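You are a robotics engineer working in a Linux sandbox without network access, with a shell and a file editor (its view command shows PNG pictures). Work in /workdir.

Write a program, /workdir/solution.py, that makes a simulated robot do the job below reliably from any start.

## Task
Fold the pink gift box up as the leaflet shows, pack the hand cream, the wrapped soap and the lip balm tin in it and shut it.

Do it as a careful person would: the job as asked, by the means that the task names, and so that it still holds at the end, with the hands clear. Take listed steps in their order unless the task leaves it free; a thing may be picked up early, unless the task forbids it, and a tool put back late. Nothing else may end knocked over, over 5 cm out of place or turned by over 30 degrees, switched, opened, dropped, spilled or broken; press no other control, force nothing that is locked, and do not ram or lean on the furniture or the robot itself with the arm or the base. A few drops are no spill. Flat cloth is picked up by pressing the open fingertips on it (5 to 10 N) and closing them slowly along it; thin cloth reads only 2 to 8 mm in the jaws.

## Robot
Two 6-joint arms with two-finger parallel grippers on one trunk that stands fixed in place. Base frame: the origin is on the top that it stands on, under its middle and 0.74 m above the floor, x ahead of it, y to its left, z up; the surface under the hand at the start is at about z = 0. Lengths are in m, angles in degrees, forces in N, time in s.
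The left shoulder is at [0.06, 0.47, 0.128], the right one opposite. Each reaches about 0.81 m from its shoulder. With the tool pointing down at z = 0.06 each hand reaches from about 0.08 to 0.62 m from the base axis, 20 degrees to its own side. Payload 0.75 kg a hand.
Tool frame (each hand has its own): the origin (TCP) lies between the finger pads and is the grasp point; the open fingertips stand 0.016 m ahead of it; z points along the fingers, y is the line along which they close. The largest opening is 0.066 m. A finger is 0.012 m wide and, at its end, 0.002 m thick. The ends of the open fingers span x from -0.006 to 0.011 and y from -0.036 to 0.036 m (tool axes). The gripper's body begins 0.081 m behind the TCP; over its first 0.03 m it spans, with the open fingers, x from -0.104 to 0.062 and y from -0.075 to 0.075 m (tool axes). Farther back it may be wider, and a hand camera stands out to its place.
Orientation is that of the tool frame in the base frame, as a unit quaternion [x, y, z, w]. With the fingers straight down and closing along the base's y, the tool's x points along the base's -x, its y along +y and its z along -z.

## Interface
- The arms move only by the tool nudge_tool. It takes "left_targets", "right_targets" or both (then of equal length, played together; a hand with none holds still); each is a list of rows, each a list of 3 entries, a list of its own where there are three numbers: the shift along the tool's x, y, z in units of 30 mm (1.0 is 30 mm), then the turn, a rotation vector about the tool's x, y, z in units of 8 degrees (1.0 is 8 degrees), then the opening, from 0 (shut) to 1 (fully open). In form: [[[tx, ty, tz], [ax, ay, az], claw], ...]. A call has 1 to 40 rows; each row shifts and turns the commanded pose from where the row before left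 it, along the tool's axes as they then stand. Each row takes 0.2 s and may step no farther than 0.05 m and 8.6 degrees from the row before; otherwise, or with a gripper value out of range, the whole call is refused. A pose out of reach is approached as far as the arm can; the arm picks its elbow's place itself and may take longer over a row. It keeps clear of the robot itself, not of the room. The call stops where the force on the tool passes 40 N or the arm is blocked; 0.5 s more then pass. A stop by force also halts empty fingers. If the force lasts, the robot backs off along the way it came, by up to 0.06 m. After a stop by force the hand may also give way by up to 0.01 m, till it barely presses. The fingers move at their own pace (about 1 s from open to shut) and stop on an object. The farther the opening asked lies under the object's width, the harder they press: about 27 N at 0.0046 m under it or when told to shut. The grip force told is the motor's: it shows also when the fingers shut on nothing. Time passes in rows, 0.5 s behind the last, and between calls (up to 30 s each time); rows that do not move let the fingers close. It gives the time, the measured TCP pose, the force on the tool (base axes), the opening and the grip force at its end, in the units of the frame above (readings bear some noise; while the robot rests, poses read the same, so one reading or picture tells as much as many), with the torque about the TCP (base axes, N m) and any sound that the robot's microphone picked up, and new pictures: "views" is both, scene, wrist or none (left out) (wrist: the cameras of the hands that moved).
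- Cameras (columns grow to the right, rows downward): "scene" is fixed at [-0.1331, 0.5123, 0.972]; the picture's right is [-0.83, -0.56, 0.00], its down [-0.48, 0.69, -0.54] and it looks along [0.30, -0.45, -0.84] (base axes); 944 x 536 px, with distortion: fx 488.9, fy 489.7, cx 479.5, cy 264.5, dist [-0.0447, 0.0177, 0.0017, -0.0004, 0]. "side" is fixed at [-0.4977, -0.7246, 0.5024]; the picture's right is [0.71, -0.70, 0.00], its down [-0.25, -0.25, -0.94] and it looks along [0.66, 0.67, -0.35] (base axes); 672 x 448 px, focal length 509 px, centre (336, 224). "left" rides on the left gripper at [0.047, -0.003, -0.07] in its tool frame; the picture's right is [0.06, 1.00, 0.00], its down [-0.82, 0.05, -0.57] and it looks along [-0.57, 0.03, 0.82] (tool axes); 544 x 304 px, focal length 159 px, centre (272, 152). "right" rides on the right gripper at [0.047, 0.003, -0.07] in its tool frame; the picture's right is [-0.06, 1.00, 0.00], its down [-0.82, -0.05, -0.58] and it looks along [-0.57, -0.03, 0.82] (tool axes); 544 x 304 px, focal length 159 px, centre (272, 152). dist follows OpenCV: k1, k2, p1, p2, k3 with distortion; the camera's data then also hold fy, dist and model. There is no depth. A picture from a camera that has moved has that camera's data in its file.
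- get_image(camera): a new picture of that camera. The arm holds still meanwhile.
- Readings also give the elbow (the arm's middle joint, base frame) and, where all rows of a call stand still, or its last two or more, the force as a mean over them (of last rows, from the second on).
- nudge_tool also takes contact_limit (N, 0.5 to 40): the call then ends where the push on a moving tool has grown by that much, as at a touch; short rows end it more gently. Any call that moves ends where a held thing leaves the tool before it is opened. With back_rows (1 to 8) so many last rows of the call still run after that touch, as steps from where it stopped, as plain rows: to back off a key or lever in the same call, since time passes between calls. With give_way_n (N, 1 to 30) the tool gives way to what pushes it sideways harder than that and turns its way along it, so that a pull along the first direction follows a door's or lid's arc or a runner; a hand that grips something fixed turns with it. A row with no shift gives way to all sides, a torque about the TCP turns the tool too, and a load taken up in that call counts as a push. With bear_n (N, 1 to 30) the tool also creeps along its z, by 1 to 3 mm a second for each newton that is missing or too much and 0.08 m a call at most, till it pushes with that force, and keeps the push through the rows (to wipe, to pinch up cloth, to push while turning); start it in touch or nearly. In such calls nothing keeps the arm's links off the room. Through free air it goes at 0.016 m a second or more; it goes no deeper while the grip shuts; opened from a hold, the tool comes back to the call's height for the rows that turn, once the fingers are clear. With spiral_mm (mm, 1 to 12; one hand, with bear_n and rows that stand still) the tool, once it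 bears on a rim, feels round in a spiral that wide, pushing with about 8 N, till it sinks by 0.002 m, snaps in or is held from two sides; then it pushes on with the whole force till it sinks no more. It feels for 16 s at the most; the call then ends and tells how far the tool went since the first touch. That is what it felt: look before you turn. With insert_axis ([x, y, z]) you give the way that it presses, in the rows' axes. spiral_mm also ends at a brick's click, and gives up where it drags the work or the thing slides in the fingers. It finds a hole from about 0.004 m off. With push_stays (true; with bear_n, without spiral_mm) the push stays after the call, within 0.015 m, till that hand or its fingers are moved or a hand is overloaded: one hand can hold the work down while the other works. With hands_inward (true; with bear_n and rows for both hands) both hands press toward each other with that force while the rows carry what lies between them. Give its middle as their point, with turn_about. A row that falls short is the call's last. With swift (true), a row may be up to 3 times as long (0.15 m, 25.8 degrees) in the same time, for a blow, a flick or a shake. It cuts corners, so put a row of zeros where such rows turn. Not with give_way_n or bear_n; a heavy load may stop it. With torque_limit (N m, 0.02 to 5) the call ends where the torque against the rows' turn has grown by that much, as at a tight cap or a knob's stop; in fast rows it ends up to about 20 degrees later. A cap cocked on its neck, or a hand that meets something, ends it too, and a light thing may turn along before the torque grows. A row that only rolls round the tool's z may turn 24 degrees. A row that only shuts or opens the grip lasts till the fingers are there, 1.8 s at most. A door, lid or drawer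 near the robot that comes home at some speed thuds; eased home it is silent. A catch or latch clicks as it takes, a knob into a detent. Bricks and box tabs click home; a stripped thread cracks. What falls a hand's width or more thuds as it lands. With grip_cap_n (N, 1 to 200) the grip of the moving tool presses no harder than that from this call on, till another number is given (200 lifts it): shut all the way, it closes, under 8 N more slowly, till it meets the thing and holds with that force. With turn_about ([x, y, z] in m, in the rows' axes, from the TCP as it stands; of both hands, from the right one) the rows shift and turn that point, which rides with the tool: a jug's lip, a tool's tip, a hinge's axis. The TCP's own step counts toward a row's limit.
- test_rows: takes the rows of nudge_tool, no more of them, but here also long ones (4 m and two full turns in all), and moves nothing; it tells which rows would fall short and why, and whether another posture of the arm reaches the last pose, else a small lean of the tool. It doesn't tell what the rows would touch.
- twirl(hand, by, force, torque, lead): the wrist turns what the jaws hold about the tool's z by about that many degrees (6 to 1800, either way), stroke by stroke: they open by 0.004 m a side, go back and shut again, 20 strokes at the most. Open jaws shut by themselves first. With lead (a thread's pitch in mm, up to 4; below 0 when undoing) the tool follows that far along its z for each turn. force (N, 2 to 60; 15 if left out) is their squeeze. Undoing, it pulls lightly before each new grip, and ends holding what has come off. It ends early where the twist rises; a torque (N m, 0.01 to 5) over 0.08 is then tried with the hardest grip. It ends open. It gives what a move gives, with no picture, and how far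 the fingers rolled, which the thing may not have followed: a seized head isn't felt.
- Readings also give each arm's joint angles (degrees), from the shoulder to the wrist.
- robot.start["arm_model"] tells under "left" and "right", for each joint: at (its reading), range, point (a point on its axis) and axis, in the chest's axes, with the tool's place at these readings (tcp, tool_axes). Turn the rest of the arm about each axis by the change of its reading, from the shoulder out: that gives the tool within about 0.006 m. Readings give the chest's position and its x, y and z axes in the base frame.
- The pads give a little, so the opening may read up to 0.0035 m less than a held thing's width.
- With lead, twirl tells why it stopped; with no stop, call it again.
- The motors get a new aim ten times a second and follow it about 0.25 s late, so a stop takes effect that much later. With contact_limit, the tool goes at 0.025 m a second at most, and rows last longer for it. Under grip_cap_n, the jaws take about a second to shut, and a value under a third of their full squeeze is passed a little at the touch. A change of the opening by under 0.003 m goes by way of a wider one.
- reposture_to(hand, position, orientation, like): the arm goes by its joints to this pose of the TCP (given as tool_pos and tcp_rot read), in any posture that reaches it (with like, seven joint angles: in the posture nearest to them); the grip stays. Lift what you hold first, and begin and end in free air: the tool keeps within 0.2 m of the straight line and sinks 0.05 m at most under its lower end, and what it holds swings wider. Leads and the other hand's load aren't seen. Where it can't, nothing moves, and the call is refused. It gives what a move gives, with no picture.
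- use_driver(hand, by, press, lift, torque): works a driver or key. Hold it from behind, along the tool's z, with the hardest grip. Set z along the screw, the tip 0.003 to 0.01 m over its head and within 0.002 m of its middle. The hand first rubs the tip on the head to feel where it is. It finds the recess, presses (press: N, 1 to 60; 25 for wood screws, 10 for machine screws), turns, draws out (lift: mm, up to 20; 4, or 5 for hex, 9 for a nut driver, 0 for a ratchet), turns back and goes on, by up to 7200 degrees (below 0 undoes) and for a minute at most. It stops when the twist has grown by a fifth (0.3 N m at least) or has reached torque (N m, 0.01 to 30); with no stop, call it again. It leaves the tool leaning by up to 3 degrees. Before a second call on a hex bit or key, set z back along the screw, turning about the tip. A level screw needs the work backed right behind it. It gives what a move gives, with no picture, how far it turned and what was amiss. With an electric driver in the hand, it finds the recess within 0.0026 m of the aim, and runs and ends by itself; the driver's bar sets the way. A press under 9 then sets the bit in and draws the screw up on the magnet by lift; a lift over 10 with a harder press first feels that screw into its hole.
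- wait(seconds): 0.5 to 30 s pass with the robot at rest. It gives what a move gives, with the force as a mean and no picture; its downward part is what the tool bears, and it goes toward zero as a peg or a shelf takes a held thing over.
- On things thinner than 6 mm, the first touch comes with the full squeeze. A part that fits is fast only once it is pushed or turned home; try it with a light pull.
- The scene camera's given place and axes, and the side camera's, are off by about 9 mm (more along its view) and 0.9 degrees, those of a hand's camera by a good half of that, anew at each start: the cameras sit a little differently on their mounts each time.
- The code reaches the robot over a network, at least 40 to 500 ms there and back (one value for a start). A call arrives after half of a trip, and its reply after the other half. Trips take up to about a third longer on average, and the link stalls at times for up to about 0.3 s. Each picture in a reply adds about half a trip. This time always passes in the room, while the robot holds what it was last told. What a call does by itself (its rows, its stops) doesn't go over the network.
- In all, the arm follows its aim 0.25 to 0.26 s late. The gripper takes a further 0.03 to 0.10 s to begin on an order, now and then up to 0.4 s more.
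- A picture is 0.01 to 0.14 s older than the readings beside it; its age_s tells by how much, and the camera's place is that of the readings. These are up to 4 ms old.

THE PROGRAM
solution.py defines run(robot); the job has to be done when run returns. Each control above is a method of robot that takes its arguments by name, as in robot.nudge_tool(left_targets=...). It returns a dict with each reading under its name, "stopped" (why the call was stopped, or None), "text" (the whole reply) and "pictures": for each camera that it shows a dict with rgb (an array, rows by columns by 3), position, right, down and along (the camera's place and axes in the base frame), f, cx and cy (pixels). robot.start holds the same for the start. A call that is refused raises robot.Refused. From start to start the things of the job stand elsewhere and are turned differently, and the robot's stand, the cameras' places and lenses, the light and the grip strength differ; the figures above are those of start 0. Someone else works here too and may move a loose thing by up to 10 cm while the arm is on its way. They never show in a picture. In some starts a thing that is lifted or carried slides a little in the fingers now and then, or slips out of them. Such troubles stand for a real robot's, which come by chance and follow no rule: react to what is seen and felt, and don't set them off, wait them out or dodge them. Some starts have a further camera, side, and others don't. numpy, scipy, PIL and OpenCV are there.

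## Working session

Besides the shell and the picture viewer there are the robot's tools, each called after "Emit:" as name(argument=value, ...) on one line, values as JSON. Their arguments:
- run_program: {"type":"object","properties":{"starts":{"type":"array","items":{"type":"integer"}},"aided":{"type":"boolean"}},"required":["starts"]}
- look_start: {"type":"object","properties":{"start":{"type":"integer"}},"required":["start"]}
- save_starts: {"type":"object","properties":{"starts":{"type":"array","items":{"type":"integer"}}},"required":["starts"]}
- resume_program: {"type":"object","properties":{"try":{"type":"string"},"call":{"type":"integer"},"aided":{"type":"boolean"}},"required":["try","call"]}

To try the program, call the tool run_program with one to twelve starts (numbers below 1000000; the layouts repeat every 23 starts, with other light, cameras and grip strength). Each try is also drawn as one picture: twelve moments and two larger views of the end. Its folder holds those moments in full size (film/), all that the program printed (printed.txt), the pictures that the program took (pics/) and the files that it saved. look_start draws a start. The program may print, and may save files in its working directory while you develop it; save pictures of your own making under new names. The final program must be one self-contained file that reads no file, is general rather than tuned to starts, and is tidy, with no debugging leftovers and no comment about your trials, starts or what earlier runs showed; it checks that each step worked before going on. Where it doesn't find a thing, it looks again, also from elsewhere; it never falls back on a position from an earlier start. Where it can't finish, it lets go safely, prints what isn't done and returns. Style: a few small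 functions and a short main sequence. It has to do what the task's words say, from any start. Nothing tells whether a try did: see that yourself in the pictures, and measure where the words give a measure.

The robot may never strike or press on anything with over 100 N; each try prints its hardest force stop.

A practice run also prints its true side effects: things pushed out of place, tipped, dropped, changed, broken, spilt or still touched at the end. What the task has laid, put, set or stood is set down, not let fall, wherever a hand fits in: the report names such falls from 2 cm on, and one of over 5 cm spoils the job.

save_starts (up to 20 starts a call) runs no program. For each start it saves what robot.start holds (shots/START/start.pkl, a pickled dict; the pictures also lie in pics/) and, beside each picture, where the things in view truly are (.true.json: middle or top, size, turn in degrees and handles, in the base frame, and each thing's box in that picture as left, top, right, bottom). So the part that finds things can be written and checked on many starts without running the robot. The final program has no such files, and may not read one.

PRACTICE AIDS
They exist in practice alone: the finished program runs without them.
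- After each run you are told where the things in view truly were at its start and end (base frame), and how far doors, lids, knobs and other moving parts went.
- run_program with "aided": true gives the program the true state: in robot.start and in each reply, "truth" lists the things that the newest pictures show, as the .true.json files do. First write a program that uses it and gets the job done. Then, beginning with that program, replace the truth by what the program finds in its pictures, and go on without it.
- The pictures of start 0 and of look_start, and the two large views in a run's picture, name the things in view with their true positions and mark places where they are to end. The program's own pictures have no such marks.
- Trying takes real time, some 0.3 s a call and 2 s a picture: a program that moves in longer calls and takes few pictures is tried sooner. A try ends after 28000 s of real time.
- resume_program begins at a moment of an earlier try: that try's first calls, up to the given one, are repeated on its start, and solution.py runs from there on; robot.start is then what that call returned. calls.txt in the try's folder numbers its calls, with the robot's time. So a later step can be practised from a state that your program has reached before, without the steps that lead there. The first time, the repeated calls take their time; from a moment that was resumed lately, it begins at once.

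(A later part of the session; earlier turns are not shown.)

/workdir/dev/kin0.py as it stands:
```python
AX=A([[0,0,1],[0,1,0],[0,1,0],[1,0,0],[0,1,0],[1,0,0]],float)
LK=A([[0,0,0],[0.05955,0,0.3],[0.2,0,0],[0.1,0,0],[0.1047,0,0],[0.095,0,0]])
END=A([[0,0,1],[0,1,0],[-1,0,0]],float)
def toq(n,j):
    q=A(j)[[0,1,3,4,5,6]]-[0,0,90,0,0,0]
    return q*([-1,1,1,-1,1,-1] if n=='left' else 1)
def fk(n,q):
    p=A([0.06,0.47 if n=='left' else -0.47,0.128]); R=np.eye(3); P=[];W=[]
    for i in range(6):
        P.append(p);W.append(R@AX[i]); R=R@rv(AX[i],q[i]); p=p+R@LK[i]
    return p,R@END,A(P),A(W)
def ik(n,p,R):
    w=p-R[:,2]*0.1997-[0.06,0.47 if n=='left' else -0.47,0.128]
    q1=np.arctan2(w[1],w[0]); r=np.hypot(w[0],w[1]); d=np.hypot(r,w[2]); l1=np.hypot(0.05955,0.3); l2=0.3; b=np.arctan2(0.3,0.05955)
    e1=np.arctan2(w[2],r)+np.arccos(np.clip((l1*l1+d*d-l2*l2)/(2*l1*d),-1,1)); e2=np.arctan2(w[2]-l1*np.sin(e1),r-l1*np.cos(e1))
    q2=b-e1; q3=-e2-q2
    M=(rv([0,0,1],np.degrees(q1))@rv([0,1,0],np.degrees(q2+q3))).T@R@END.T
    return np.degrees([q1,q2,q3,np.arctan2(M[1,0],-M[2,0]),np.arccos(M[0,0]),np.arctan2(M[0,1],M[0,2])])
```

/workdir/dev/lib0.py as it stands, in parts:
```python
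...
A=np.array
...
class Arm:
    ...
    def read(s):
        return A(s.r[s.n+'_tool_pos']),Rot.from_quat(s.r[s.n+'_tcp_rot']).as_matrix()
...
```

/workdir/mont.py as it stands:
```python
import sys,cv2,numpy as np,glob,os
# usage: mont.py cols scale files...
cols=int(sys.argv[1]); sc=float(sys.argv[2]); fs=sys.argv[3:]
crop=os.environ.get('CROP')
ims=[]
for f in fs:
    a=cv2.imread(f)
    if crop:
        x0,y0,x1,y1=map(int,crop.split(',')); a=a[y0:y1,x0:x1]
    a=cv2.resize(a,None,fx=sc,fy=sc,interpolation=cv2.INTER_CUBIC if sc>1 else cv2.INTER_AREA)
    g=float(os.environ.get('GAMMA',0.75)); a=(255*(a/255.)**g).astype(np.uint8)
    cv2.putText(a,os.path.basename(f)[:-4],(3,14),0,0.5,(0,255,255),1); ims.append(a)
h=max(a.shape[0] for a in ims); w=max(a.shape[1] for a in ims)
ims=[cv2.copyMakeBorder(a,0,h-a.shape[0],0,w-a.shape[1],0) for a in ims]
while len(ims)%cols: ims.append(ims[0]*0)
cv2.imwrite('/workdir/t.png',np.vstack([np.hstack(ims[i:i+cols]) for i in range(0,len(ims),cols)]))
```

Emit:
run_program(starts=[7])

```text
start 7: the program ran to its end; ended at 240 s after 147 calls; force stops 0; side effects: none; picture: runs/006_start7/film.png
truly, at the start (base frame, m): pink gift box middle [0.199, -0.087, 0.002], turned 152.0 degrees; hand cream middle [0.234, 0.28, 0.019], turned -89.0 degrees; pink gift box inside top [0.198, -0.089, 0.003], turned 152.0 degrees; wrapped soap middle [0.161, 0.279, 0.019], turned -89.0 degrees; lip balm tin middle [0.085, 0.278, 0.019], turned -89.0 degrees; pink gift box front wall middle [0.252, 0.011, 0.002], turned to -0.0 degrees (shut 90.0, open 0.0); pink gift box wall top middle [0.266, 0.037, 0.002], turned to -0.0 degrees (shut 90.0, open 0.0); pink gift box inner wall middle [0.279, 0.062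, 0.002], turned to -0.0 degrees (shut 90.0, open 0.0); pink gift box left front ear middle [0.346, -0.039, 0.002], turned to -0.0 degrees (shut 90.0, open 0.0); pink gift box left side middle [0.293, -0.138, 0.002], turned to -0.0 degrees (shut 90.0, open 0.0); pink gift box right front ear middle [0.158, 0.062, 0.002], turned to -0.0 degrees (shut 90.0, open 0.0); gift box leaflet middle [0.503, 0.079, 0.133], turned -94.0 degrees; pink gift box right side middle [0.104, -0.037, 0.002], turned to -0.0 degrees (shut 90.0, open 0.0); pink gift box back wall middle [0.146, -0.186, 0.002], turned to -0.0 degrees (shut 90.0, open 0.0); pink gift box left back ear middle [0.24, -0.237, 0.002], turned to 0.0 degrees (shut 90.0, open 0.0); gift goods board middle [0.159, 0.279, 0.005], turned -89.0 degrees
truly, at the end (base frame, m): pink gift box middle [0.2, -0.087, 0.002], turned 151.0 degrees; hand cream middle [0.234, 0.28, 0.019], turned -89.0 degrees; pink gift box inside top [0.199, -0.089, 0.003], turned 151.0 degrees; wrapped soap middle [0.161, 0.279, 0.019], turned -89.0 degrees; lip balm tin middle [0.085, 0.278, 0.019], turned -89.0 degrees; pink gift box left lid wing middle [0.179, -0.329, 0.002], turned to -0.0 degrees (shut 90.0, open 0.0); pink gift box left back ear middle [0.241, -0.237, 0.002], turned to 0.0 degrees (shut 90.0, open 0.0); gift goods board middle [0.159, 0.279, 0.005], turned -89.0 degrees; pink gift box lid middle [0.095, -0.28, 0.002], turned to 0.0 degrees (shut 90.0, open 0.0); pink gift box lid flap middle [0.046, -0.37, 0.002], turned to -0.0 degrees (shut 90.0, open 0.0); gift box leaflet middle [0.503, 0.079, 0.133], turned -94.0 degrees; pink gift box left side middle [0.294, -0.138, 0.002], turned to 0.0 degrees (shut 90.0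, open 0.0); pink gift box back wall middle [0.146, -0.186, 0.002], turned to -0.0 degrees (shut 90.0, open 0.0); pink gift box inner wall middle [0.281, 0.062, 0.002], turned to -0.0 degrees (shut 90.0, open 0.0); pink gift box wall top middle [0.267, 0.037, 0.002], turned to -0.0 degrees (shut 90.0, open 0.0); pink gift box right front ear middle [0.16, 0.063, 0.002], turned to 0.0 degrees (shut 90.0, open 0.0)
truly, parts that move: pink gift box front wall turns from 90 (shut) to 0 (open) degrees: -0 at the start, -0 to -0 on the way, 0 at the end; pink gift box wall top turns from 90 (shut) to 0 (open) degrees: -0 at the start, -0 to -0 on the way, -0 at the end; pink gift box inner wall turns from 90 (shut) to 0 (open) degrees: -0 at the start, -0 to -0 on the way, -0 at the end; pink gift box left front ear turns from 90 (shut) to 0 (open) degrees: -0 at the start, -0 to -0 on the way, 0 at the end; pink gift box left side turns from 90 (shut) to 0 (open) degrees: -0 at the start, -0 to -0 on the way, 0 at the end; pink gift box right front ear turns from 90 (shut) to 0 (open) degrees: -0 at the start, -0 to -0 on the way, 0 at the end; pink gift box right side turns from 90 (shut) to 0 (open) degrees: -0 at the start, -0 to -0 on the way, 0 at the end; pink gift box back wall turns from 90 (shut) to 0 (open) degrees: -0 at the start, -0 to -0 on the way, -0 at the end
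```

```bash
cd /workdir; cat > dev/an3.py <<'E'
import sys
exec(open('dev/lib0.py').read()); exec(open('dev/kin0.py').read())
np.set_printoptions(precision=2,suppress=True,linewidth=200)
st,LOG=pickle.load(open(sys.argv[1],'rb'))
prev=None;E=[];T=[];N=[];D=[]
for i,(n,p,R,r) in enumerate(LOG):
    pm=A(r[n+'_tool_pos']); Rm=Rot.from_quat(r[n+'_tcp_rot']).as_matrix()
    qc=ik(n,p,R); qm=ik(n,pm,Rm); _,_,P,W=fk(n,qm)
    tau=np.cross(W,pm-P)@A(r[n+'_wrist_force'])+W@A(r[n+'_ft_torque'])
    if 'reach' in r['text']: print('REACH')
    if prev is not None:
        E.append(qc-qm);T.append(-tau);N.append(n);D.append(qc-prev)
        if i<38: print(i,qc-prev,'err',qc-qm,'tau',-tau)
    prev=qc
E,T,N,D=map(A,(E,T,N,D))
for n in('left','right'):
    m=N==n
    print(n,'kp',[np.polyfit(np.radians(E[m,j]),T[m,j],1).round(2) for j in range(6)])
    for j in range(6):
        a=E[m&(D[:,j]>2),j];b=E[m&(D[:,j]<-2),j]; print(j,a.mean().round(2),a.std().round(2),b.mean().round(2),b.std().round(2))
E
python3 dev/an3.py runs/006_start7/log.pkl
```

```text
1 [-88.58  44.42 -17.73  20.57 -47.21 -16.4 ] err [-0.04  0.19 -0.35 -0.53 -0.3   0.43] tau [-0.15 -0.19 -1.07  0.09 -0.68 -0.  ]
2 [ 5. -5. -5.  5.  5.  5.] err [ 0.24 -1.63 -0.95 -0.11  0.09  0.32] tau [ 0.71 -1.24 -0.65  0.35  0.08  0.01]
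3 [-5.  5.  5. -5. -5. -5.] err [ 0.    0.66 -0.26 -0.82 -0.21  0.32] tau [ 0.04  0.41  0.51 -0.11  0.15 -0.06]
4 [ 0.  0.  0. -0.  0.  0.] err [ 0.02  0.55 -0.25 -0.76 -0.21  0.32] tau [ 0.32  0.33  0.37 -0.04  0.12 -0.04]
5 [ 0.3 -0.3 -0.3  0.3  0.3  0.3] err [ 0.1   0.15 -0.33 -0.26 -0.18  0.23] tau [-0.01 -0.06 -0.39  0.1  -0.27  0.04]
6 [ 0.3 -0.3 -0.3  0.3  0.3  0.3] err [ 0.19 -0.18 -0.3  -0.24 -0.08  0.05] tau [-0.26  0.28 -0.03 -0.08 -0.15 -0.  ]
7 [ 0.3 -0.3 -0.3  0.3  0.3  0.3] err [ 0.08 -0.47 -0.55 -0.11  0.24  0.11] tau [-0.21 -0.47 -0.82  0.11 -0.37  0.04]
8 [ 0.3 -0.3 -0.3  0.3  0.3  0.3] err [ 0.07 -0.77 -0.17  0.19 -0.34 -0.32] tau [-0.24 -0.47 -1.06  0.12 -0.52  0.02]
9 [ 0.3 -0.3 -0.3  0.3  0.3  0.3] err [ 0.07 -1.04 -0.46 -0.01 -0.06 -0.17] tau [-0.41 -0.43 -0.54 -0.02 -0.24  0.01]
10 [ 0.5 -0.5 -0.5  0.5  0.5  0.5] err [ 0.12 -1.5  -0.2   0.13 -0.21  0.08] tau [ 0.04 -0.51 -0.59  0.13 -0.15  0.01]
11 [ 0.5 -0.5 -0.5  0.5  0.5  0.5] err [ 0.25 -2.03  0.06 -0.13 -0.49  0.06] tau [-0.08 -0.6  -0.71  0.13 -0.26  0.06]
12 [ 0.5 -0.5 -0.5  0.5  0.5  0.5] err [ 0.08 -2.3  -0.16 -0.05 -0.12 -0.01] tau [ 0.4  -0.94 -0.41  0.22  0.14  0.01]
13 [ 0.  0.  0. -0.  0.  0.] err [ 0.04 -2.26 -0.02 -0.07 -0.18 -0.09] tau [-0.47 -0.96 -0.46  0.02  0.05  0.04]
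14 [0. 0. 0. 0. 0. 0.] err [ 0.06 -2.28  0.13 -0.04 -0.31 -0.12] tau [-0.19 -0.71 -0.34  0.05  0.02  0.04]
15 [-0.3  0.3  0.3 -0.3 -0.3 -0.3] err [ 0.02 -1.88  0.33 -0.37 -0.53  0.12] tau [ 0.53 -1.1  -0.37  0.13  0.21 -0.08]
16 [-0.3  0.3  0.3 -0.3 -0.3 -0.3] err [ 0.04 -1.55  0.53 -0.5  -0.54  0.3 ] tau [ 0.25 -0.33 -0.05  0.06  0.13 -0.02]
17 [-0.3  0.3  0.3 -0.3 -0.3 -0.3] err [-0.03 -1.22  0.43 -0.54 -0.27  0.11] tau [ 0.16 -0.    0.94 -0.12  0.6  -0.02]
18 [-0.3  0.3  0.3 -0.3 -0.3 -0.3] err [ 0.   -0.96  0.35 -0.6  -0.48  0.27] tau [ 0.19  0.26  0.64 -0.09  0.31 -0.03]
19 [-0.3  0.3  0.3 -0.3 -0.3 -0.3] err [-0.01 -0.61  0.57 -0.61 -0.73  0.13] tau [ 0.49  0.1   0.04  0.1   0.03 -0.01]
20 [-0.5  0.5  0.5 -0.5 -0.5 -0.5] err [-0.09 -0.09  0.63 -0.64 -0.83 -0.05] tau [ 0.04  0.95  0.75 -0.12  0.15 -0.04]
21 [-0.5  0.5  0.5 -0.5 -0.5 -0.5] err [ 0.02  0.31  0.43 -0.64 -0.6   0.4 ] tau [-0.28  0.96  0.76 -0.16  0.14  0.04]
22 [-0.5  0.5  0.5 -0.5 -0.5 -0.5] err [-0.07  0.23  0.56 -0.49 -0.71 -0.07] tau [ 0.12  0.89  0.4  -0.07 -0.1  -0.02]
23 [-5.  5.  5. -5. -5. -5.] err [-0.42  0.71  1.11 -1.19 -1.41 -0.24] tau [-0.69  6.19  2.86 -0.38 -0.22 -0.15]
24 [ 5. -5. -5.  5.  5.  5.] err [ 0.2  -2.04 -0.31  0.02 -0.25  0.16] tau [ 0.18 -0.46  0.01  0.1   0.22  0.03]
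25 [ 0.12  3.6  -2.85  8.97 -3.76 -1.53] err [ 0.11  0.31 -0.46 -0.07 -0.36 -0.41] tau [-0.81  0.07 -1.03 -0.02 -0.88  0.01]
26 [  3.16  -4.33   3.24 -18.42   8.83   2.3 ] err [ 0.23 -2.15  0.66 -0.87 -0.3   0.3 ] tau [ 0.39 -0.05  1.26  0.02  0.99  0.  ]
27 [ -4.98   3.03  -1.97   8.52 -12.39  -2.7 ] err [-0.02  0.24 -0.3  -0.24 -0.62 -0.12] tau [-0.79  0.07 -1.13 -0.04 -0.89  0.01]
28 [-1.26 -4.21  3.58 -3.46  7.02 11.55] err [-0.17 -2.    0.52 -0.49 -0.22  0.32] tau [-0.02  0.01  0.99 -0.12  0.74 -0.01]
29 [ 7.58  3.7  -1.67 -0.07 -6.49 -0.22] err [ 0.05  0.49 -0.78 -0.3  -0.25 -0.03] tau [-0.58 -0.14 -1.08 -0.03 -0.77  0.04]
30 [-4.46 -4.87  0.66 10.    9.05 -1.05] err [-0.01 -2.08  0.24 -0.32 -0.26  0.03] tau [ 0.31 -0.46  0.57  0.05  0.63 -0.01]
31 [ -4.76   3.3   -1.31 -14.29   0.57  -1.29] err [ 0.05  0.36 -0.39 -1.13 -0.19  0.51] tau [-0.82 -0.05 -0.83 -0.21 -0.59  0.  ]
32 [ 5.53 -2.15  3.04  8.94 -2.61 -1.99] err [ 0.06 -1.8   0.53  0.24 -0.44 -0.45] tau [ 0.38 -0.14  0.99  0.06  0.7   0.03]
33 [-4.45  4.48 -1.25  5.55 -6.39  0.99] err [-0.23  0.22 -0.03  0.27 -0.97 -0.1 ] tau [-0.31 -0.57 -1.58  0.17 -0.95  0.03]
34 [ 0.43 -5.9   1.38  1.48 13.7  -6.61] err [ 0.22 -1.79  0.23 -0.48 -0.09 -0.13] tau [ 0.44 -0.36  0.65  0.01  0.71 -0.03]
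35 [ 0.83 -0.6  -1.68 -2.83 -0.82 -3.8 ] err [ 0.17 -2.06 -0.15 -0.28 -0.9  -0.21] tau [-0.11 -0.96 -0.52  0.06 -0.04 -0.02]
36 [ -0.59   5.06   1.27   4.88 -13.7    4.01] err [-0.06  0.17  0.7   0.16 -0.9  -0.13] tau [ 0.02  0.42  0.56 -0.09  0.19 -0.01]
37 [  2.85 -26.11  27.56 -59.27 -13.01   0.36] err [ 0.39 -1.51  0.64 -2.35 -0.28  1.66] tau [ 0.31 -0.52  0.25  0.07  0.16 -0.02]
left kp [array([23.63, -0.12]), array([34.18,  0.36]), array([77.18, -0.04]), array([2.53, 0.03]), array([10.55,  0.08]), array([ 0.37, -0.  ])]
0 0.27 0.14 -0.05 0.14
1 0.43 0.17 -1.66 0.31
2 0.51 0.34 -0.46 0.2
3 -0.39 0.53 -1.26 0.58
4 0.02 0.24 -0.47 0.34
5 0.83 0.6 0.43 0.61
right kp [array([-2.36,  0.02]), array([24.84, -0.32]), array([67.85,  0.36]), array([ 3.29, -0.01]), array([3.42, 0.03]), array([0.33, 0.01])]
0 -0.02 0.15 -0.18 0.51
1 1.31 0.14 -0.65 0.36
2 0.15 0.21 -0.81 0.23
3 0.49 0.5 0.32 0.41
4 0.15 0.28 -0.45 0.26
5 -0.06 0.69 -0.68 0.36
```

```bash
cd /workdir/dev; cat > lib1.py <<'E'
import numpy as np, pickle, time, os
from scipy.spatial.transform import Rotation as Rot
A=np.array
np.set_printoptions(precision=1,suppress=True,linewidth=200)
def log(*a):
    with open('log.txt','a') as f: print(*a,file=f)
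def unit(v): v=A(v,float); return v/np.linalg.norm(v)
def rv(axis,deg): return Rot.from_rotvec(unit(axis)*np.radians(deg)).as_matrix()
def axes(z,y):
    z=unit(z); y=A(y,float); y=unit(y-z*(y@z)); return np.column_stack([np.cross(y,z),y,z])
TIP=A([0.0025,0,0.016])
LOG=[]
UP=A([-0.15,-2.0,-0.5,-0.3,-0.35,-0.2]); DN=A([0.15,0.0,0.35,0.3,0.15,0.2])
class Arm:
    def __init__(s,robot,name):
        s.robot=robot; s.n=name; s.r=robot.start; s.sync(); s.g=min(1,s.r[name+'_grip_width']/0.066); s.pt=TIP
    def read(s):
        return A(s.r[s.n+'_tool_pos']),Rot.from_quat(s.r[s.n+'_tcp_rot']).as_matrix()
    def sync(s): s.p,s.R=s.read(); s.sent=s.read(); s.lead=np.zeros(6)
    def reset(s,p,R):
        s.r=s.robot.reposture_to(hand=s.n,position=list(map(float,p)),orientation=list(map(float,Rot.from_matrix(R).as_quat())))
        s.p,s.R=A(p),R; s.sent=s.p,R; s.lead=np.zeros(6)
    def tip(s): p,R=s.read(); return p+R@s.pt
    def ctip(s): return s.p+s.R@s.pt
    def rows(s,way,step=0.03,turn=7):
        out=[]
        for w in way:
            t,R,g=(list(w)+[None,None])[:3]
            R=s.R if R is None else R; g=s.g if g is None else g
            t0,R0,g0=s.ctip(),s.R,s.g
            d=Rot.from_matrix(R0.T@R).as_rotvec()
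            n=int(max(1,np.ceil(np.linalg.norm(t-t0)/step),np.ceil(np.degrees(np.linalg.norm(d))/turn)))
            for i in range(1,n+1):
                Ri=R0@Rot.from_rotvec(d*i/n).as_matrix(); pi=t0+(t-t0)*i/n-Ri@s.pt
                q=ik(s.n,pi,Ri); s.lead=np.clip(s.lead+(q-ik(s.n,s.p,s.R))*(DN-UP)/0.25,UP,DN)
                pc,Rc=fk(s.n,q+s.lead)[:2]; p1,R1=s.sent
                dr=Rot.from_matrix(R1.T@Rc).as_rotvec(); m=int(max(1,np.ceil(np.linalg.norm(pc-p1)/0.048),np.ceil(np.degrees(np.linalg.norm(dr))/8.4)))
                for k in range(m):
                    Rk=R1@Rot.from_rotvec(dr*k/m).as_matrix()
                    out.append([list(map(float,Rk.T@(pc-p1)/m/0.03)),list(map(float,np.degrees(dr/m)/8)),float(g0+(g-g0)*i/n)])
                s.p,s.R=pi,Ri; s.sent=pc,Rc
            s.g=g
        return out
    def go(s,way,step=0.03,turn=7,**kw):
        rows=s.rows(way,step,turn)
        views=kw.pop('views',None)
        for i in range(0,len(rows),40):
            k=dict(kw)
            if views and i+40>=len(rows): k['views']=views
            s.r=s.robot.nudge_tool(**{s.n+'_targets':rows[i:i+40]},**k)
            LOG.append((s.n,s.p,s.R,s.sent,s.r))
            for l in s.r['text'].split('\n'):
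                if 'reach' in l: log('!!',l)
            if s.r['stopped']:
                log('  STOP',s.r['stopped']); s.sync(); break
        return s.r
    def show(s,tag,F):
        t=F.inv(s.tip()); c=F.inv(s.ctip()); f=F.R.T@A(s.r[s.n+'_wrist_force'])
        log(tag,s.n[0],s.r['time'],'want',c,'err',t-c,'F',f,'qe',ik(s.n,*s.sent)-ik(s.n,*s.read()),angles(s.r))
class Frame:
    def __init__(s,c,yaw): s.c=A([c[0],c[1],0]); s.R=rv([0,0,1],yaw); s.yaw=yaw
    def __call__(s,x,y,z): return s.c+s.R@A([x,y,z])/1000
    def inv(s,p): return s.R.T@(p-s.c)*1000
    def ax(s,z,y): return s.R@axes(z,y)
def things(r): return {t['name'].replace('pink gift box','').strip() or 'box':t for t in r.get('truth',[])}
def angles(r):
    T=things(r)
    o=' '.join(''.join(w[0] for w in k.split()).upper()+'=%.0f'%t['now'] for k,t in sorted(T.items()) if 'now' in t and abs(t['now'])>0.9)
    if 'box' in T: o+=' box %s'%([round(v*1000) for v in T['box']['centre']]+[T['box']['yaw'],T['box']['tilt']])
    return o
def true_frame(r):
    b=things(r)['inside']; return Frame(b['top'],b['yaw'])
DOWN=axes([0,0,-1],[0,1,0])
E
cat kin0.py >> lib1.py
cat > e1.py <<'E'
def run(robot):
    L,R=Arm(robot,'left'),Arm(robot,'right'); F=true_frame(robot.start)
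    L.reset([0.25,0.2,0.25],DOWN); R.reset([0.22,-0.15,0.22],DOWN); L.show('reset',F); R.show('reset',F)
    Rr=F.ax([0,-0.5,-1],[1,0,0]); 
    R.go([(F(0,100,150),Rr,1),(F(-20,50,25),Rr)]); R.show('above',F)
    for z in (5,0,-4,-8,-12):
        R.go([(F(-20,50,z),)],step=0.005); R.show('press',F)
    Rl=F.ax([0.6,0.2,-1],[-1,0,0])
    L.pt=TIP+[0,0.033,0]
    L.go([(F(-130,-100,120),Rl,1),(F(-148,-20,20),Rl)],views='both'); L.show('above',F)
    for z in (8,4,0,-4):
        L.go([(F(-148,-20,z),)],step=0.005); L.show('down',F)
    for x in range(-140,-119,5):
        L.go([(F(x,-20,z),)]); L.show('in',F)
    for k in range(1,9):
        L.go([(F(x+k*2,-20,z+3*k),)]); L.show('up',F)
    L.go([(L.ctip(),)],views='both')
E
cat lib1.py e1.py > ../solution.py
```

```text
(no output)
```

Emit:
run_program(starts=[5], aided=true)

```text
start 5: the program ran to its end; ended at 37 s after 27 calls; force stops 1, the hardest at 40 N; side effects: gift is still touched; picture: runs/007_start5/film.png
truly, at the start (base frame, m): pink gift box middle [0.166, -0.078, 0.002], turned -175.0 degrees; hand cream middle [0.233, 0.257, 0.019], turned -99.0 degrees; pink gift box inside top [0.166, -0.079, 0.003], turned -175.0 degrees; wrapped soap middle [0.16, 0.268, 0.019], turned -99.0 degrees; lip balm tin middle [0.085, 0.28, 0.019], turned -99.0 degrees; pink gift box left front ear middle [0.264, 0.043, 0.002], turned to -0.0 degrees (shut 90.0, open 0.0); pink gift box left side middle [0.273, -0.069, 0.002], turned to -0.0 degrees (shut 90.0, open 0.0); gift box leaflet middle [0.501, 0.029, 0.133], turned -83.0 degrees; pink gift box front wall middle [0.157, 0.034, 0.002], turned to -0.0 degrees (shut 90.0, open 0.0); pink gift box wall top middle [0.155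, 0.063, 0.002], turned to -0.0 degrees (shut 90.0, open 0.0); pink gift box inner wall middle [0.153, 0.091, 0.002], turned to -0.0 degrees (shut 90.0, open 0.0); pink gift box left back ear middle [0.282, -0.181, 0.002], turned to 0.0 degrees (shut 90.0, open 0.0); pink gift box back wall middle [0.175, -0.19, 0.002], turned to -0.0 degrees (shut 90.0, open 0.0); pink gift box right front ear middle [0.05, 0.026, 0.002], turned to -0.0 degrees (shut 90.0, open 0.0); pink gift box right side middle [0.059, -0.086, 0.002], turned to -0.0 degrees (shut 90.0, open 0.0); gift goods board middle [0.158, 0.268, 0.005], turned -99.0 degrees
truly, at the end (base frame, m): pink gift box middle [0.166, -0.068, 0.002], turned -173.0 degrees; hand cream middle [0.233, 0.257, 0.019], turned -99.0 degrees; pink gift box inside top [0.166, -0.07, 0.003], turned -173.0 degrees; wrapped soap middle [0.16, 0.268, 0.019], turned -99.0 degrees; lip balm tin middle [0.085, 0.28, 0.019], turned -99.0 degrees; pink gift box left side middle [0.272, -0.056, 0.002], turned to 0.1 degrees (shut 90.0, open 0.0); pink gift box back wall middle [0.179, -0.18, 0.002], turned to 0.1 degrees (shut 90.0, open 0.0); pink gift box left back ear middle [0.285, -0.167, 0.002], turned to 0.2 degrees (shut 90.0, open 0.0); pink gift box left front ear middle [0.259, 0.056, 0.002], turned to -0.0 degrees (shut 90.0, open 0.0); pink gift box front wall middle [0.153, 0.044, 0.002], turned to 0.2 degrees (shut 90.0, open 0.0); pink gift box right back ear middle [0.072, -0.191, 0.002], turned to 0.1 degrees (shut 90.0, open 0.0); pink gift box right side middle [0.059, -0.08, 0.002], turned to 0.1 degrees (shut 90.0, open 0.0); pink gift box lid middle [0.191, -0.286, 0.002], turned to -0.1 degrees (shut 90.0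, open 0.0); pink gift box wall top middle [0.15, 0.072, 0.002], turned to -0.0 degrees (shut 90.0, open 0.0); pink gift box left lid wing middle [0.287, -0.278, 0.002], turned to 0.0 degrees (shut 90.0, open 0.0); pink gift box inner wall middle [0.146, 0.1, 0.002], turned to -0.0 degrees (shut 90.0, open 0.0)
truly, parts that move: pink gift box left front ear turns from 90 (shut) to 0 (open) degrees: -0 at the start, -0 to -0 on the way, -0 at the end; pink gift box left side turns from 90 (shut) to 0 (open) degrees: -0 at the start, -0 to 0.1 on the way, 0.1 at the end; pink gift box front wall turns from 90 (shut) to 0 (open) degrees: -0 at the start, -0 to 0.4 on the way, 0.2 at the end; pink gift box wall top turns from 90 (shut) to 0 (open) degrees: -0 at the start, -0 to -0 on the way, -0 at the end; pink gift box inner wall turns from 90 (shut) to 0 (open) degrees: -0 at the start, -0 to -0 on the way, -0 at the end; pink gift box left back ear turns from 90 (shut) to 0 (open) degrees: 0 at the start, 0 to 0.2 on the way, 0.2 at the end; pink gift box back wall turns from 90 (shut) to 0 (open) degrees: -0 at the start, -0 to 0.2 on the way, 0.1 at the end; pink gift box right front ear turns from 90 (shut) to 0 (open) degrees: -0 at the start, -0 to -0 on the way, -0 at the end
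```

```bash
cd /workdir; D=$(ls -d runs/*|tail -1); cat $D/log.txt; python3 mont.py 2 1 $(ls $D/pics/*_left.png | tail -2)
```

```text
reset l 2.0 want [-105.5 -270.8  234. ] err [-0.  -3.  -4.1] F [ 1.5 -2.1 -1.7] qe [-0.3  0.1 -0.9  0.1  0.2 -0.3]  box [166, -78, 2, -175.0, 0]
reset r 4.2 want [-45.1  75.2 204. ] err [ -0.4  -2.5 -11.7] F [-1.2 -3.   1.2] qe [-0.2 -2.1  0.2  0.  -0.3 -0.1]  box [166, -78, 2, -175.0, 0]
above r 8.7 want [-20.  50.  25.] err [ 1.7  3.  -0.5] F [2.  1.6 0.8] qe [ 0.2  0.4 -1.2  0.3 -0.2 -0.3]  box [166, -78, 2, -175.0, 0]
press r 10.4 want [-20.  50.   5.] err [1.1 0.1 0.4] F [0.2 1.8 4.4] qe [-0.   0.2  0.2  0.3 -0.3 -0.6]  box [166, -77, 2, -175.0, 0]
press r 11.5 want [-20.  50.   0.] err [ 0.3 -1.8  4.7] F [ 1.1  3.2 12.5] qe [ 0.   0.7  0.4  0.2 -0.5 -0.3]  box [167, -75, 2, -175.0, 0]
press r 12.4 want [-20.  50.  -4.] err [-0.8 -3.6  8.4] F [ 2.4  5.4 16.1] qe [ 0.1  1.2  0.4 -0.3 -0.4  0.3]  box [168, -73, 2, -175.0, 0]
press r 13.3 want [-20.  50.  -8.] err [-1.7 -5.1 12.1] F [ 3.5  7.4 22.7] qe [ 0.   1.8  0.5 -0.2 -0.3  0. ]  box [169, -72, 2, -175.0, 0]
press r 14.4 want [-20.  50. -12.] err [-2.5 -6.6 16. ] F [ 5.2  9.8 27.8] qe [ 0.1  2.3  0.6 -0.7 -0.6  0.6]  box [169, -70, 2, -175.0, 0]
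above l 18.9 want [-148.  -20.   20.] err [ 0.6 -3.  -6.1] F [ 2.9 -6.2  0.1] qe [-0.2  0.1 -1.9 -0.4  0.8 -0.2]  box [170, -69, 1, -175.0, 0]
down l 20.4 want [-148.  -20.    8.] err [ 0.6 -1.8 -5.5] F [-1.1  0.9  0.6] qe [-0.2  0.1 -1.  -0.3  0.5 -0.1]  box [170, -69, 1, -175.0, 0]
down l 21.3 want [-148.  -20.    4.] err [ 0.7 -1.6 -2.2] F [-2.4  0.6  8.1] qe [-0.2  0.2 -0.4 -0.2 -0.   0.2]  box [170, -69, 1, -175.0, 0]
down l 22.2 want [-148.  -20.    0.] err [ 0.3 -1.6  1.5] F [-3.8 -0.8 16.2] qe [-0.3  0.5 -0.5  0.1 -0.1  0.4]  box [170, -69, 1, -175.0, 0]
down l 23.1 want [-148.  -20.   -4.] err [-0.  -1.8  5.3] F [-2.4 -3.3 18.2] qe [-0.4  0.9 -0.6  0.2 -0.3  0.5]  box [170, -69, 1, -175.0, 0]
in l 24.0 want [-140.  -20.   -4.] err [-7.5 -1.6  5.9] F [-6.3  4.1  7.5] qe [-0.9 -1.2 -0.2 -0.1  0.   0.2]  box [170, -69, 1, -175.0, 0]
in l 24.9 want [-135.  -20.   -4.] err [-12.4  -1.6   6. ] F [-8.3  3.9  8. ] qe [-1.3 -1.4  0.4 -0.4  0.  -0.1]  box [170, -69, 1, -175.0, 0]
in l 25.8 want [-130.  -20.   -4.] err [-14.8  -2.    6. ] F [-8.6  3.8  7.6] qe [-1.5 -1.3  0.3 -0.5  0.1 -0.2]  box [170, -69, 1, -175.0, 0]
in l 26.7 want [-125.  -20.   -4.] err [-15.2  -2.1   6.4] F [-7.3  4.   2.7] qe [-1.5 -1.3  0.4 -0.6  0.1 -0.3]  box [170, -69, 1, -175.0, 0]
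in l 27.6 want [-120.  -20.   -4.] err [-15.5  -2.    6.2] F [-9.9  2.9 10.4] qe [-1.5 -1.3  0.3 -0.7  0.2 -0.4]  box [170, -69, 1, -175.0, 0]
up l 28.6 want [-118.  -20.   -1.] err [-16.2  -2.1   3.2] F [-10.5   6.    4.8] qe [-1.6 -1.6  0.4 -0.7  0.4 -0.8]  box [170, -69, 1, -175.0, 0]
up l 29.4 want [-116.  -20.    2.] err [-18.1  -3.5   0.3] F [-12.    6.8   3.6] qe [-1.7 -2.   0.6 -1.   0.3 -0.6]  box [170, -69, 1, -175.0, 0]
up l 30.4 want [-114.  -20.    5.] err [-20.   -5.   -2.6] F [-13.4   7.1   1.5] qe [-1.9 -2.1  0.4 -1.2  0.6 -0.6]  box [170, -69, 1, -175.0, 0]
up l 31.3 want [-112.  -20.    8.] err [-21.9  -6.8  -5.9] F [-13.1   4.7  -0.2] qe [-2.1 -2.4  0.2 -1.3  0.8 -0.6]  box [169, -69, 1, -175.0, 0]
  STOP stopped in row 1 (right hand): the force on the tool passed its limit at 40 N (the readings are from after the stop); the commanded pose is now the measured one
up l 32.5 want [-133.   -28.6    2.1] err [0. 0. 0.] F [-0.1 -1.9 -0.8] qe [0. 0. 0. 0. 0. 0.]  box [168, -68, 2, -175.0, 0]
up l 33.4 want [-108.  -20.   14.] err [-1.3  2.5  1.7] F [-2.7  6.8 -0.5] qe [-0.2 -2.   0.7 -0.1 -0.1 -0.5]  box [166, -68, 2, -173.0, 0]
up l 34.3 want [-106.  -20.   17.] err [-0.9  1.9  2. ] F [-2.8  4.7 -0.5] qe [-0.2 -1.8  0.4 -0.1  0.2 -0.5]  box [166, -68, 2, -173.0, 0]
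up l 35.4 want [-104.  -20.   20.] err [0.4 0.4 1.2] F [-0.5  1.3 -1.8] qe [-0.1 -1.8  0.2 -0.2  0.2 -0. ]  box [166, -68, 2, -173.0, 0]
```

```bash
cd /workdir/dev; cat > e1.py <<'E'
def run(robot):
    L,R=Arm(robot,'left'),Arm(robot,'right'); F=true_frame(robot.start)
    L.reset([0.25,0.2,0.25],DOWN); R.reset([0.22,-0.15,0.22],DOWN)
    Rr=F.ax([0,-0.5,-1],[1,0,0]); 
    R.go([(F(0,100,150),Rr,1),(F(20,70,25),Rr)]); R.show('above',F)
    R.go([(F(20,70,-2),)],step=0.005); R.show('press',F)
    Rl=F.ax([0.6,0.2,-1],[-1,0,0])
    L.pt=TIP+[0,0.033,0]
    L.go([(F(-130,-100,120),Rl,1),(F(-143,-40,20),Rl)],views='both'); L.show('above',F)
    L.go([(F(-143,-40,4),)],step=0.005); L.show('down',F)
    L.go([(F(-122,-40,2),)],step=0.005); L.show('in',F)
    for k in range(1,10):
        L.go([(F(-122+k*k*0.25,-40,2+3*k),)]); L.show('up',F)
    L.go([(L.ctip(),)],views='both'); log(L.r['right_wrist_force'])
E
cat lib1.py e1.py > ../solution.py
```

```text
(no output)
```

Emit:
run_program(starts=[5], aided=true)

```text
start 5: the program ran to its end; ended at 28 s after 17 calls; force stops 0; side effects: gift is still touched; picture: runs/008_start5/film.png
truly, at the start (base frame, m): pink gift box middle [0.166, -0.078, 0.002], turned -175.0 degrees; hand cream middle [0.233, 0.257, 0.019], turned -99.0 degrees; pink gift box inside top [0.166, -0.079, 0.003], turned -175.0 degrees; wrapped soap middle [0.16, 0.268, 0.019], turned -99.0 degrees; lip balm tin middle [0.085, 0.28, 0.019], turned -99.0 degrees; pink gift box left front ear middle [0.264, 0.043, 0.002], turned to -0.0 degrees (shut 90.0, open 0.0); pink gift box left side middle [0.273, -0.069, 0.002], turned to -0.0 degrees (shut 90.0, open 0.0); gift box leaflet middle [0.501, 0.029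, 0.133], turned -83.0 degrees; pink gift box front wall middle [0.157, 0.034, 0.002], turned to -0.0 degrees (shut 90.0, open 0.0); pink gift box wall top middle [0.155, 0.063, 0.002], turned to -0.0 degrees (shut 90.0, open 0.0); pink gift box inner wall middle [0.153, 0.091, 0.002], turned to -0.0 degrees (shut 90.0, open 0.0); pink gift box left back ear middle [0.282, -0.181, 0.002], turned to 0.0 degrees (shut 90.0, open 0.0); pink gift box back wall middle [0.175, -0.19, 0.002], turned to -0.0 degrees (shut 90.0, open 0.0); pink gift box right front ear middle [0.05, 0.026, 0.002], turned to -0.0 degrees (shut 90.0, open 0.0); pink gift box right side middle [0.059, -0.086, 0.002], turned to -0.0 degrees (shut 90.0, open 0.0); gift goods board middle [0.158, 0.268, 0.005], turned -99.0 degrees
truly, at the end (base frame, m): pink gift box middle [0.165, -0.073, 0.002], turned -174.0 degrees; hand cream middle [0.233, 0.257, 0.019], turned -99.0 degrees; pink gift box inside top [0.165, -0.075, 0.003], turned -174.0 degrees; wrapped soap middle [0.16, 0.268, 0.019], turned -99.0 degrees; lip balm tin middle [0.085, 0.28, 0.019], turned -99.0 degrees; pink gift box back wall middle [0.177, -0.185, 0.002], turned to 0.1 degrees (shut 90.0, open 0.0); pink gift box left side middle [0.271, -0.062, 0.002], turned to 0.1 degrees (shut 90.0, open 0.0); pink gift box left front ear middle [0.259, 0.05, 0.002], turned to 0.0 degrees (shut 90.0, open 0.0); pink gift box right back ear middle [0.07, -0.196, 0.002], turned to 0.1 degrees (shut 90.0, open 0.0); pink gift box front wall middle [0.153, 0.038, 0.002], turned to 0.0 degrees (shut 90.0, open 0.0); pink gift box right side middle [0.058, -0.085, 0.002], turned to 0.1 degrees (shut 90.0, open 0.0); pink gift box left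 back ear middle [0.283, -0.173, 0.002], turned to 0.1 degrees (shut 90.0, open 0.0); pink gift box wall top middle [0.15, 0.067, 0.002], turned to -0.0 degrees (shut 90.0, open 0.0); pink gift box lid middle [0.188, -0.291, 0.002], turned to -0.1 degrees (shut 90.0, open 0.0); pink gift box inner wall middle [0.147, 0.095, 0.002], turned to -0.0 degrees (shut 90.0, open 0.0); pink gift box right lid wing middle [0.092, -0.305, 0.002], turned to -0.0 degrees (shut 90.0, open 0.0)
truly, parts that move: pink gift box left front ear turns from 90 (shut) to 0 (open) degrees: -0 at the start, -0 to -0 on the way, 0 at the end; pink gift box left side turns from 90 (shut) to 0 (open) degrees: -0 at the start, -0 to 0.1 on the way, 0.1 at the end; pink gift box front wall turns from 90 (shut) to 0 (open) degrees: -0 at the start, -0 to -0 on the way, 0 at the end; pink gift box wall top turns from 90 (shut) to 0 (open) degrees: -0 at the start, -0 to -0 on the way, -0 at the end; pink gift box inner wall turns from 90 (shut) to 0 (open) degrees: -0 at the start, -0 to -0 on the way, -0 at the end; pink gift box left back ear turns from 90 (shut) to 0 (open) degrees: 0 at the start, 0 to 0.1 on the way, 0.1 at the end; pink gift box back wall turns from 90 (shut) to 0 (open) degrees: -0 at the start, -0 to 0.1 on the way, 0.1 at the end; pink gift box right front ear turns from 90 (shut) to 0 (open) degrees: -0 at the start, -0 to -0 on the way, -0 at the end
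```

```bash
cd /workdir; D=$(ls -d runs/*|tail -1); cat $D/log.txt; python3 mont.py 2 1 $(ls $D/pics/*_left.png | tail -1) $(ls $D/pics/*_scene.png | tail -1)
```

```text
above r 8.7 want [20. 70. 25.] err [ 1.2  2.6 -0.3] F [0.2 0.7 1.2] qe [ 0.3  0.4 -0.2 -0.1 -0.5  0.4]  box [166, -78, 2, -175.0, 0]
press r 10.6 want [20. 70. -2.] err [-0.5 -2.2  6.8] F [ 2.8  6.1 15.6] qe [ 0.2  1.2  0.2 -0.4 -0.3  0.7]  box [168, -74, 2, -175.0, 0]
above l 14.9 want [-143.  -40.   20.] err [ 0.1 -4.5 -3.8] F [ 2.1 -5.1  0.7] qe [-0.3  0.3 -1.8 -0.5  0.  -0.1]  box [168, -74, 2, -175.0, 0]
down l 16.6 want [-143.  -40.    4.] err [ 0.3 -1.8 -2.4] F [-1.8 -2.4  7.1] qe [-0.2 -0.2  0.2 -0.3 -0.5  0.4]  box [168, -74, 2, -175.0, 0]
in l 18.3 want [-122.  -40.    2.] err [-10.5  -3.2   0.1] F [-8.   4.5  4.1] qe [-1.2 -1.8  0.1 -0.6  0.1 -0.5]  box [168, -74, 2, -175.0, 0]
up l 19.2 want [-121.8  -40.     5. ] err [-9.9 -3.7 -3.2] F [-6.2  1.3  0. ] qe [-1.1 -2.  -0.6 -0.6  0.8 -0.4]  box [167, -73, 2, -175.0, 0]
up l 20.1 want [-121.  -40.    8.] err [-9.8 -5.2 -6. ] F [-5.1  0.  -1.7] qe [-1.2 -2.2 -0.9 -0.6  0.9 -0.4]  box [167, -73, 2, -175.0, 0]
up l 21.1 want [-119.8  -40.    11. ] err [-10.5  -5.1  -8.7] F [-6.1  2.3 -1.2] qe [-1.2 -2.5 -0.6 -0.7  1.1 -0.4]  box [166, -73, 2, -175.0, 0]
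up l 22.0 want [-118.  -40.   14.] err [-10.2  -7.4 -10.4] F [-6.7  2.9 -1.6] qe [-1.3 -2.6 -0.5 -0.7  0.7 -0.2]  box [165, -73, 2, -174.0, 0]
up l 22.9 want [-115.8  -40.    17. ] err [  1.3  -4.2 -11. ] F [-3.4  5.9 -1.8] qe [-0.2 -2.9 -0.2 -0.3  0.2 -0.1]  box [165, -73, 2, -174.0, 0]
up l 23.8 want [-113.  -40.   20.] err [  1.1  -4.3 -11.1] F [-2.6  4.3 -1.9] qe [-0.2 -2.9 -0.2 -0.3  0.2 -0.2]  box [165, -73, 2, -174.0, 0]
up l 24.7 want [-109.8  -40.    23. ] err [  1.1  -3.4 -10.3] F [-3.8  3.9  0.3] qe [-0.2 -3.   0.2 -0.3 -0.1 -0. ]  box [165, -73, 2, -174.0, 0]
up l 25.6 want [-106.  -40.   26.] err [  0.7  -3.2 -10.8] F [-3.   5.2 -0.3] qe [-0.2 -3.   0.1 -0.4 -0.2 -0.1]  box [165, -73, 2, -174.0, 0]
up l 26.5 want [-101.8  -40.    29. ] err [  0.8  -2.7 -10.4] F [-3.1  5.6 -1. ] qe [-0.1 -3.   0.2 -0.5 -0.3 -0. ]  box [165, -73, 2, -174.0, 0]
[-2.5, -3.4, 18.4]
```

View /workdir/t.png

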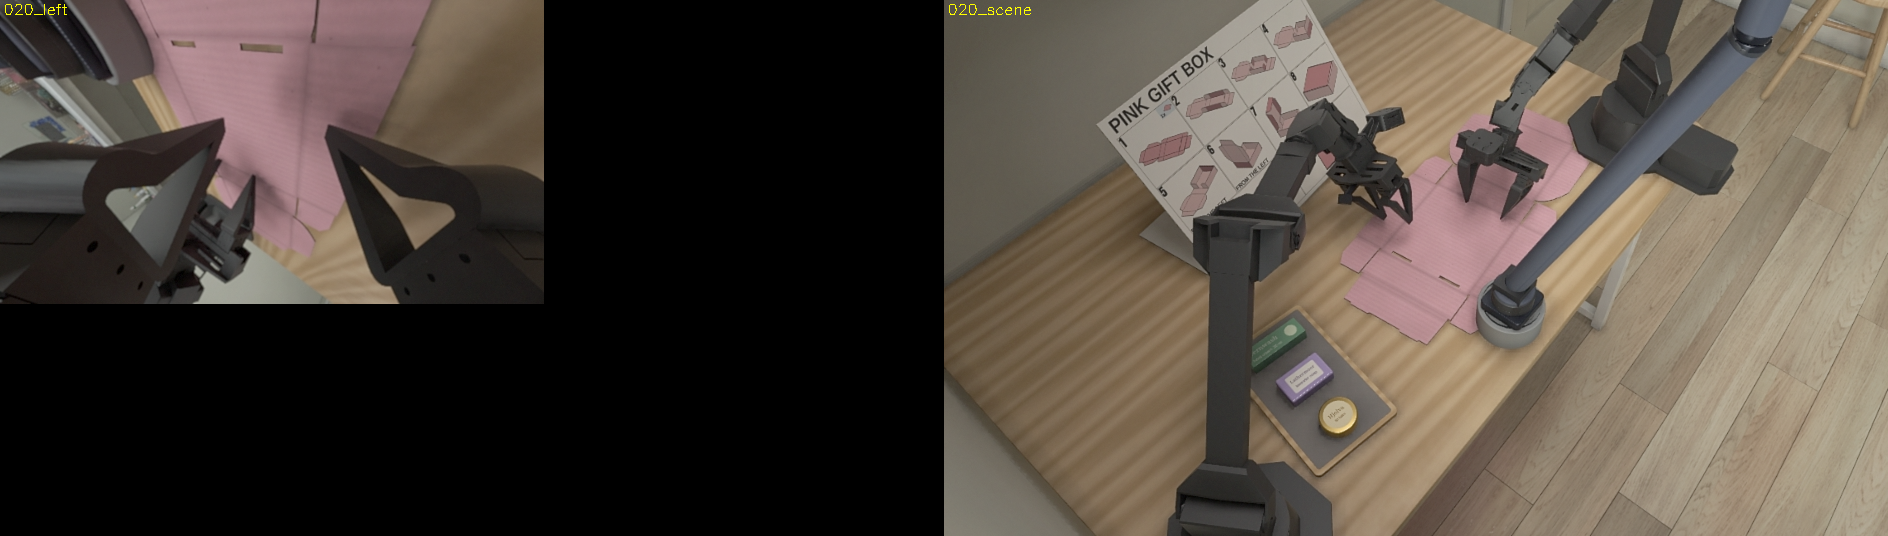

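```bash
cd /workdir/dev; python3 - <<'E'
s=open('lib1.py').read()
s=s.replace("q=ik(s.n,pi,Ri); s.lead=","q=ik(s.n,pi,Ri); UP[1]=-upband(q); s.lead=")
s+='''
def upband(q):
    p,R,P,W=fk('left',np.r_[0,q[1:]]); return 2.6*((P[2,0]-0.06)*0.8+(P[4,0]-0.06)*1.5+(p[0]-0.06)*0.5)
'''
open('lib1.py','w').write(s)
E
cat > e1.py <<'E'
def run(robot):
    L,R=Arm(robot,'left'),Arm(robot,'right'); F=true_frame(robot.start)
    L.reset([0.25,0.2,0.25],DOWN); R.reset([0.22,-0.15,0.22],DOWN)
    Rr=F.ax([0,-0.15,-1],[1,0,0]); 
    R.go([(F(0,100,150),Rr,1),(F(20,75,25),Rr)]); R.show('above',F)
    R.go([(F(20,75,-2),)],step=0.005); R.show('press',F)
    L.pt=TIP+[0,0.033,0]
    for lean in (5,25,45,58):
        F=true_frame(R.r if lean==5 else L.r)
        Rl=F.ax([np.tan(np.radians(lean)),0,-1],[-1,0,0])
        L.go([(F(-140,-75,60),Rl,1),(F(-143,-70,20),Rl)],views='both' if lean==5 else None); L.show('above%d'%lean,F)
        L.go([(F(-143,-70,2),)],step=0.005); L.show('down',F)
        L.go([(F(-116,-70,1),)],step=0.005,views='wrist'); L.show('in',F)
        for k in range(1,7):
            L.go([(F(-116+k*k*0.25,-70,2+3*k),)]); L.show('up',F)
        if things(L.r)['left side']['now']>5: break
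    L.go([(L.ctip(),)],views='both'); log(L.r['right_wrist_force'])
E
cat lib1.py e1.py > ../solution.py
```

```text
(no output)
```

Emit:
run_program(starts=[5], aided=true)

```text
start 5: the program ran to its end; ended at 57 s after 41 calls; force stops 0; side effects: gift is still touched; gift back is still touched; picture: runs/009_start5/film.png
truly, at the start (base frame, m): pink gift box middle [0.166, -0.078, 0.002], turned -175.0 degrees; hand cream middle [0.233, 0.257, 0.019], turned -99.0 degrees; pink gift box inside top [0.166, -0.079, 0.003], turned -175.0 degrees; wrapped soap middle [0.16, 0.268, 0.019], turned -99.0 degrees; lip balm tin middle [0.085, 0.28, 0.019], turned -99.0 degrees; pink gift box left front ear middle [0.264, 0.043, 0.002], turned to -0.0 degrees (shut 90.0, open 0.0); pink gift box left side middle [0.273, -0.069, 0.002], turned to -0.0 degrees (shut 90.0, open 0.0); gift box leaflet middle [0.501, 0.029, 0.133], turned -83.0 degrees; pink gift box front wall middle [0.157, 0.034, 0.002], turned to -0.0 degrees (shut 90.0, open 0.0); pink gift box wall top middle [0.155, 0.063, 0.002], turned to -0.0 degrees (shut 90.0, open 0.0); pink gift box inner wall middle [0.153, 0.091, 0.002], turned to -0.0 degrees (shut 90.0, open 0.0); pink gift box left back ear middle [0.282, -0.181, 0.002], turned to 0.0 degrees (shut 90.0, open 0.0); pink gift box back wall middle [0.175, -0.19, 0.002], turned to -0.0 degrees (shut 90.0, open 0.0); pink gift box right front ear middle [0.05, 0.026, 0.002], turned to -0.0 degrees (shut 90.0, open 0.0); pink gift box right side middle [0.059, -0.086, 0.002], turned to -0.0 degrees (shut 90.0, open 0.0); gift goods board middle [0.158, 0.268, 0.005], turned -99.0 degrees
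truly, at the end (base frame, m): pink gift box middle [0.161, -0.073, 0.002], turned -172.0 degrees; hand cream middle [0.233, 0.257, 0.019], turned -99.0 degrees; pink gift box inside top [0.161, -0.075, 0.003], turned -172.0 degrees; wrapped soap middle [0.16, 0.268, 0.019], turned -99.0 degrees; lip balm tin middle [0.085, 0.28, 0.019], turned -99.0 degrees; pink gift box back wall middle [0.177, -0.184, 0.002], turned to 0.1 degrees (shut 90.0, open 0.0); pink gift box left front ear middle [0.251, 0.054, 0.002], turned to -0.0 degrees (shut 90.0, open 0.0); pink gift box left side middle [0.267, -0.058, 0.002], turned to 0.1 degrees (shut 90.0, open 0.0); pink gift box right back ear middle [0.071, -0.199, 0.002], turned to 1.0 degrees (shut 90.0, open 0.0); pink gift box right side middle [0.055, -0.088, 0.002], turned to 0.1 degrees (shut 90.0, open 0.0); pink gift box front wall middle [0.145, 0.038, 0.002], turned to 0.0 degrees (shut 90.0, open 0.0); pink gift box left back ear middle [0.283, -0.168, 0.002], turned to 0.8 degrees (shut 90.0, open 0.0); pink gift box lid middle [0.192, -0.29, 0.002], turned to -0.1 degrees (shut 90.0, open 0.0); pink gift box wall top middle [0.141, 0.067, 0.002], turned to -0.0 degrees (shut 90.0, open 0.0); pink gift box inner wall middle [0.137, 0.095, 0.002], turned to -0.0 degrees (shut 90.0, open 0.0); pink gift box right lid wing middle [0.096, -0.307, 0.002], turned to -0.0 degrees (shut 90.0, open 0.0)
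truly, parts that move: pink gift box left front ear turns from 90 (shut) to 0 (open) degrees: -0 at the start, -0.1 to -0 on the way, -0 at the end; pink gift box left side turns from 90 (shut) to 0 (open) degrees: -0 at the start, -0 to 2.6 on the way, 0.1 at the end; pink gift box front wall turns from 90 (shut) to 0 (open) degrees: -0 at the start, -0.2 to -0 on the way, 0 at the end; pink gift box wall top turns from 90 (shut) to 0 (open) degrees: -0 at the start, -0 to -0 on the way, -0 at the end; pink gift box inner wall turns from 90 (shut) to 0 (open) degrees: -0 at the start, -0 to -0 on the way, -0 at the end; pink gift box left back ear turns from 90 (shut) to 0 (open) degrees: 0 at the start, 0 to 5 on the way, 0.8 at the end; pink gift box back wall turns from 90 (shut) to 0 (open) degrees: -0 at the start, -0 to 5.5 on the way, 0.1 at the end; pink gift box right front ear turns from 90 (shut) to 0 (open) degrees: -0 at the start, -0 to -0 on the way, -0 at the end
```

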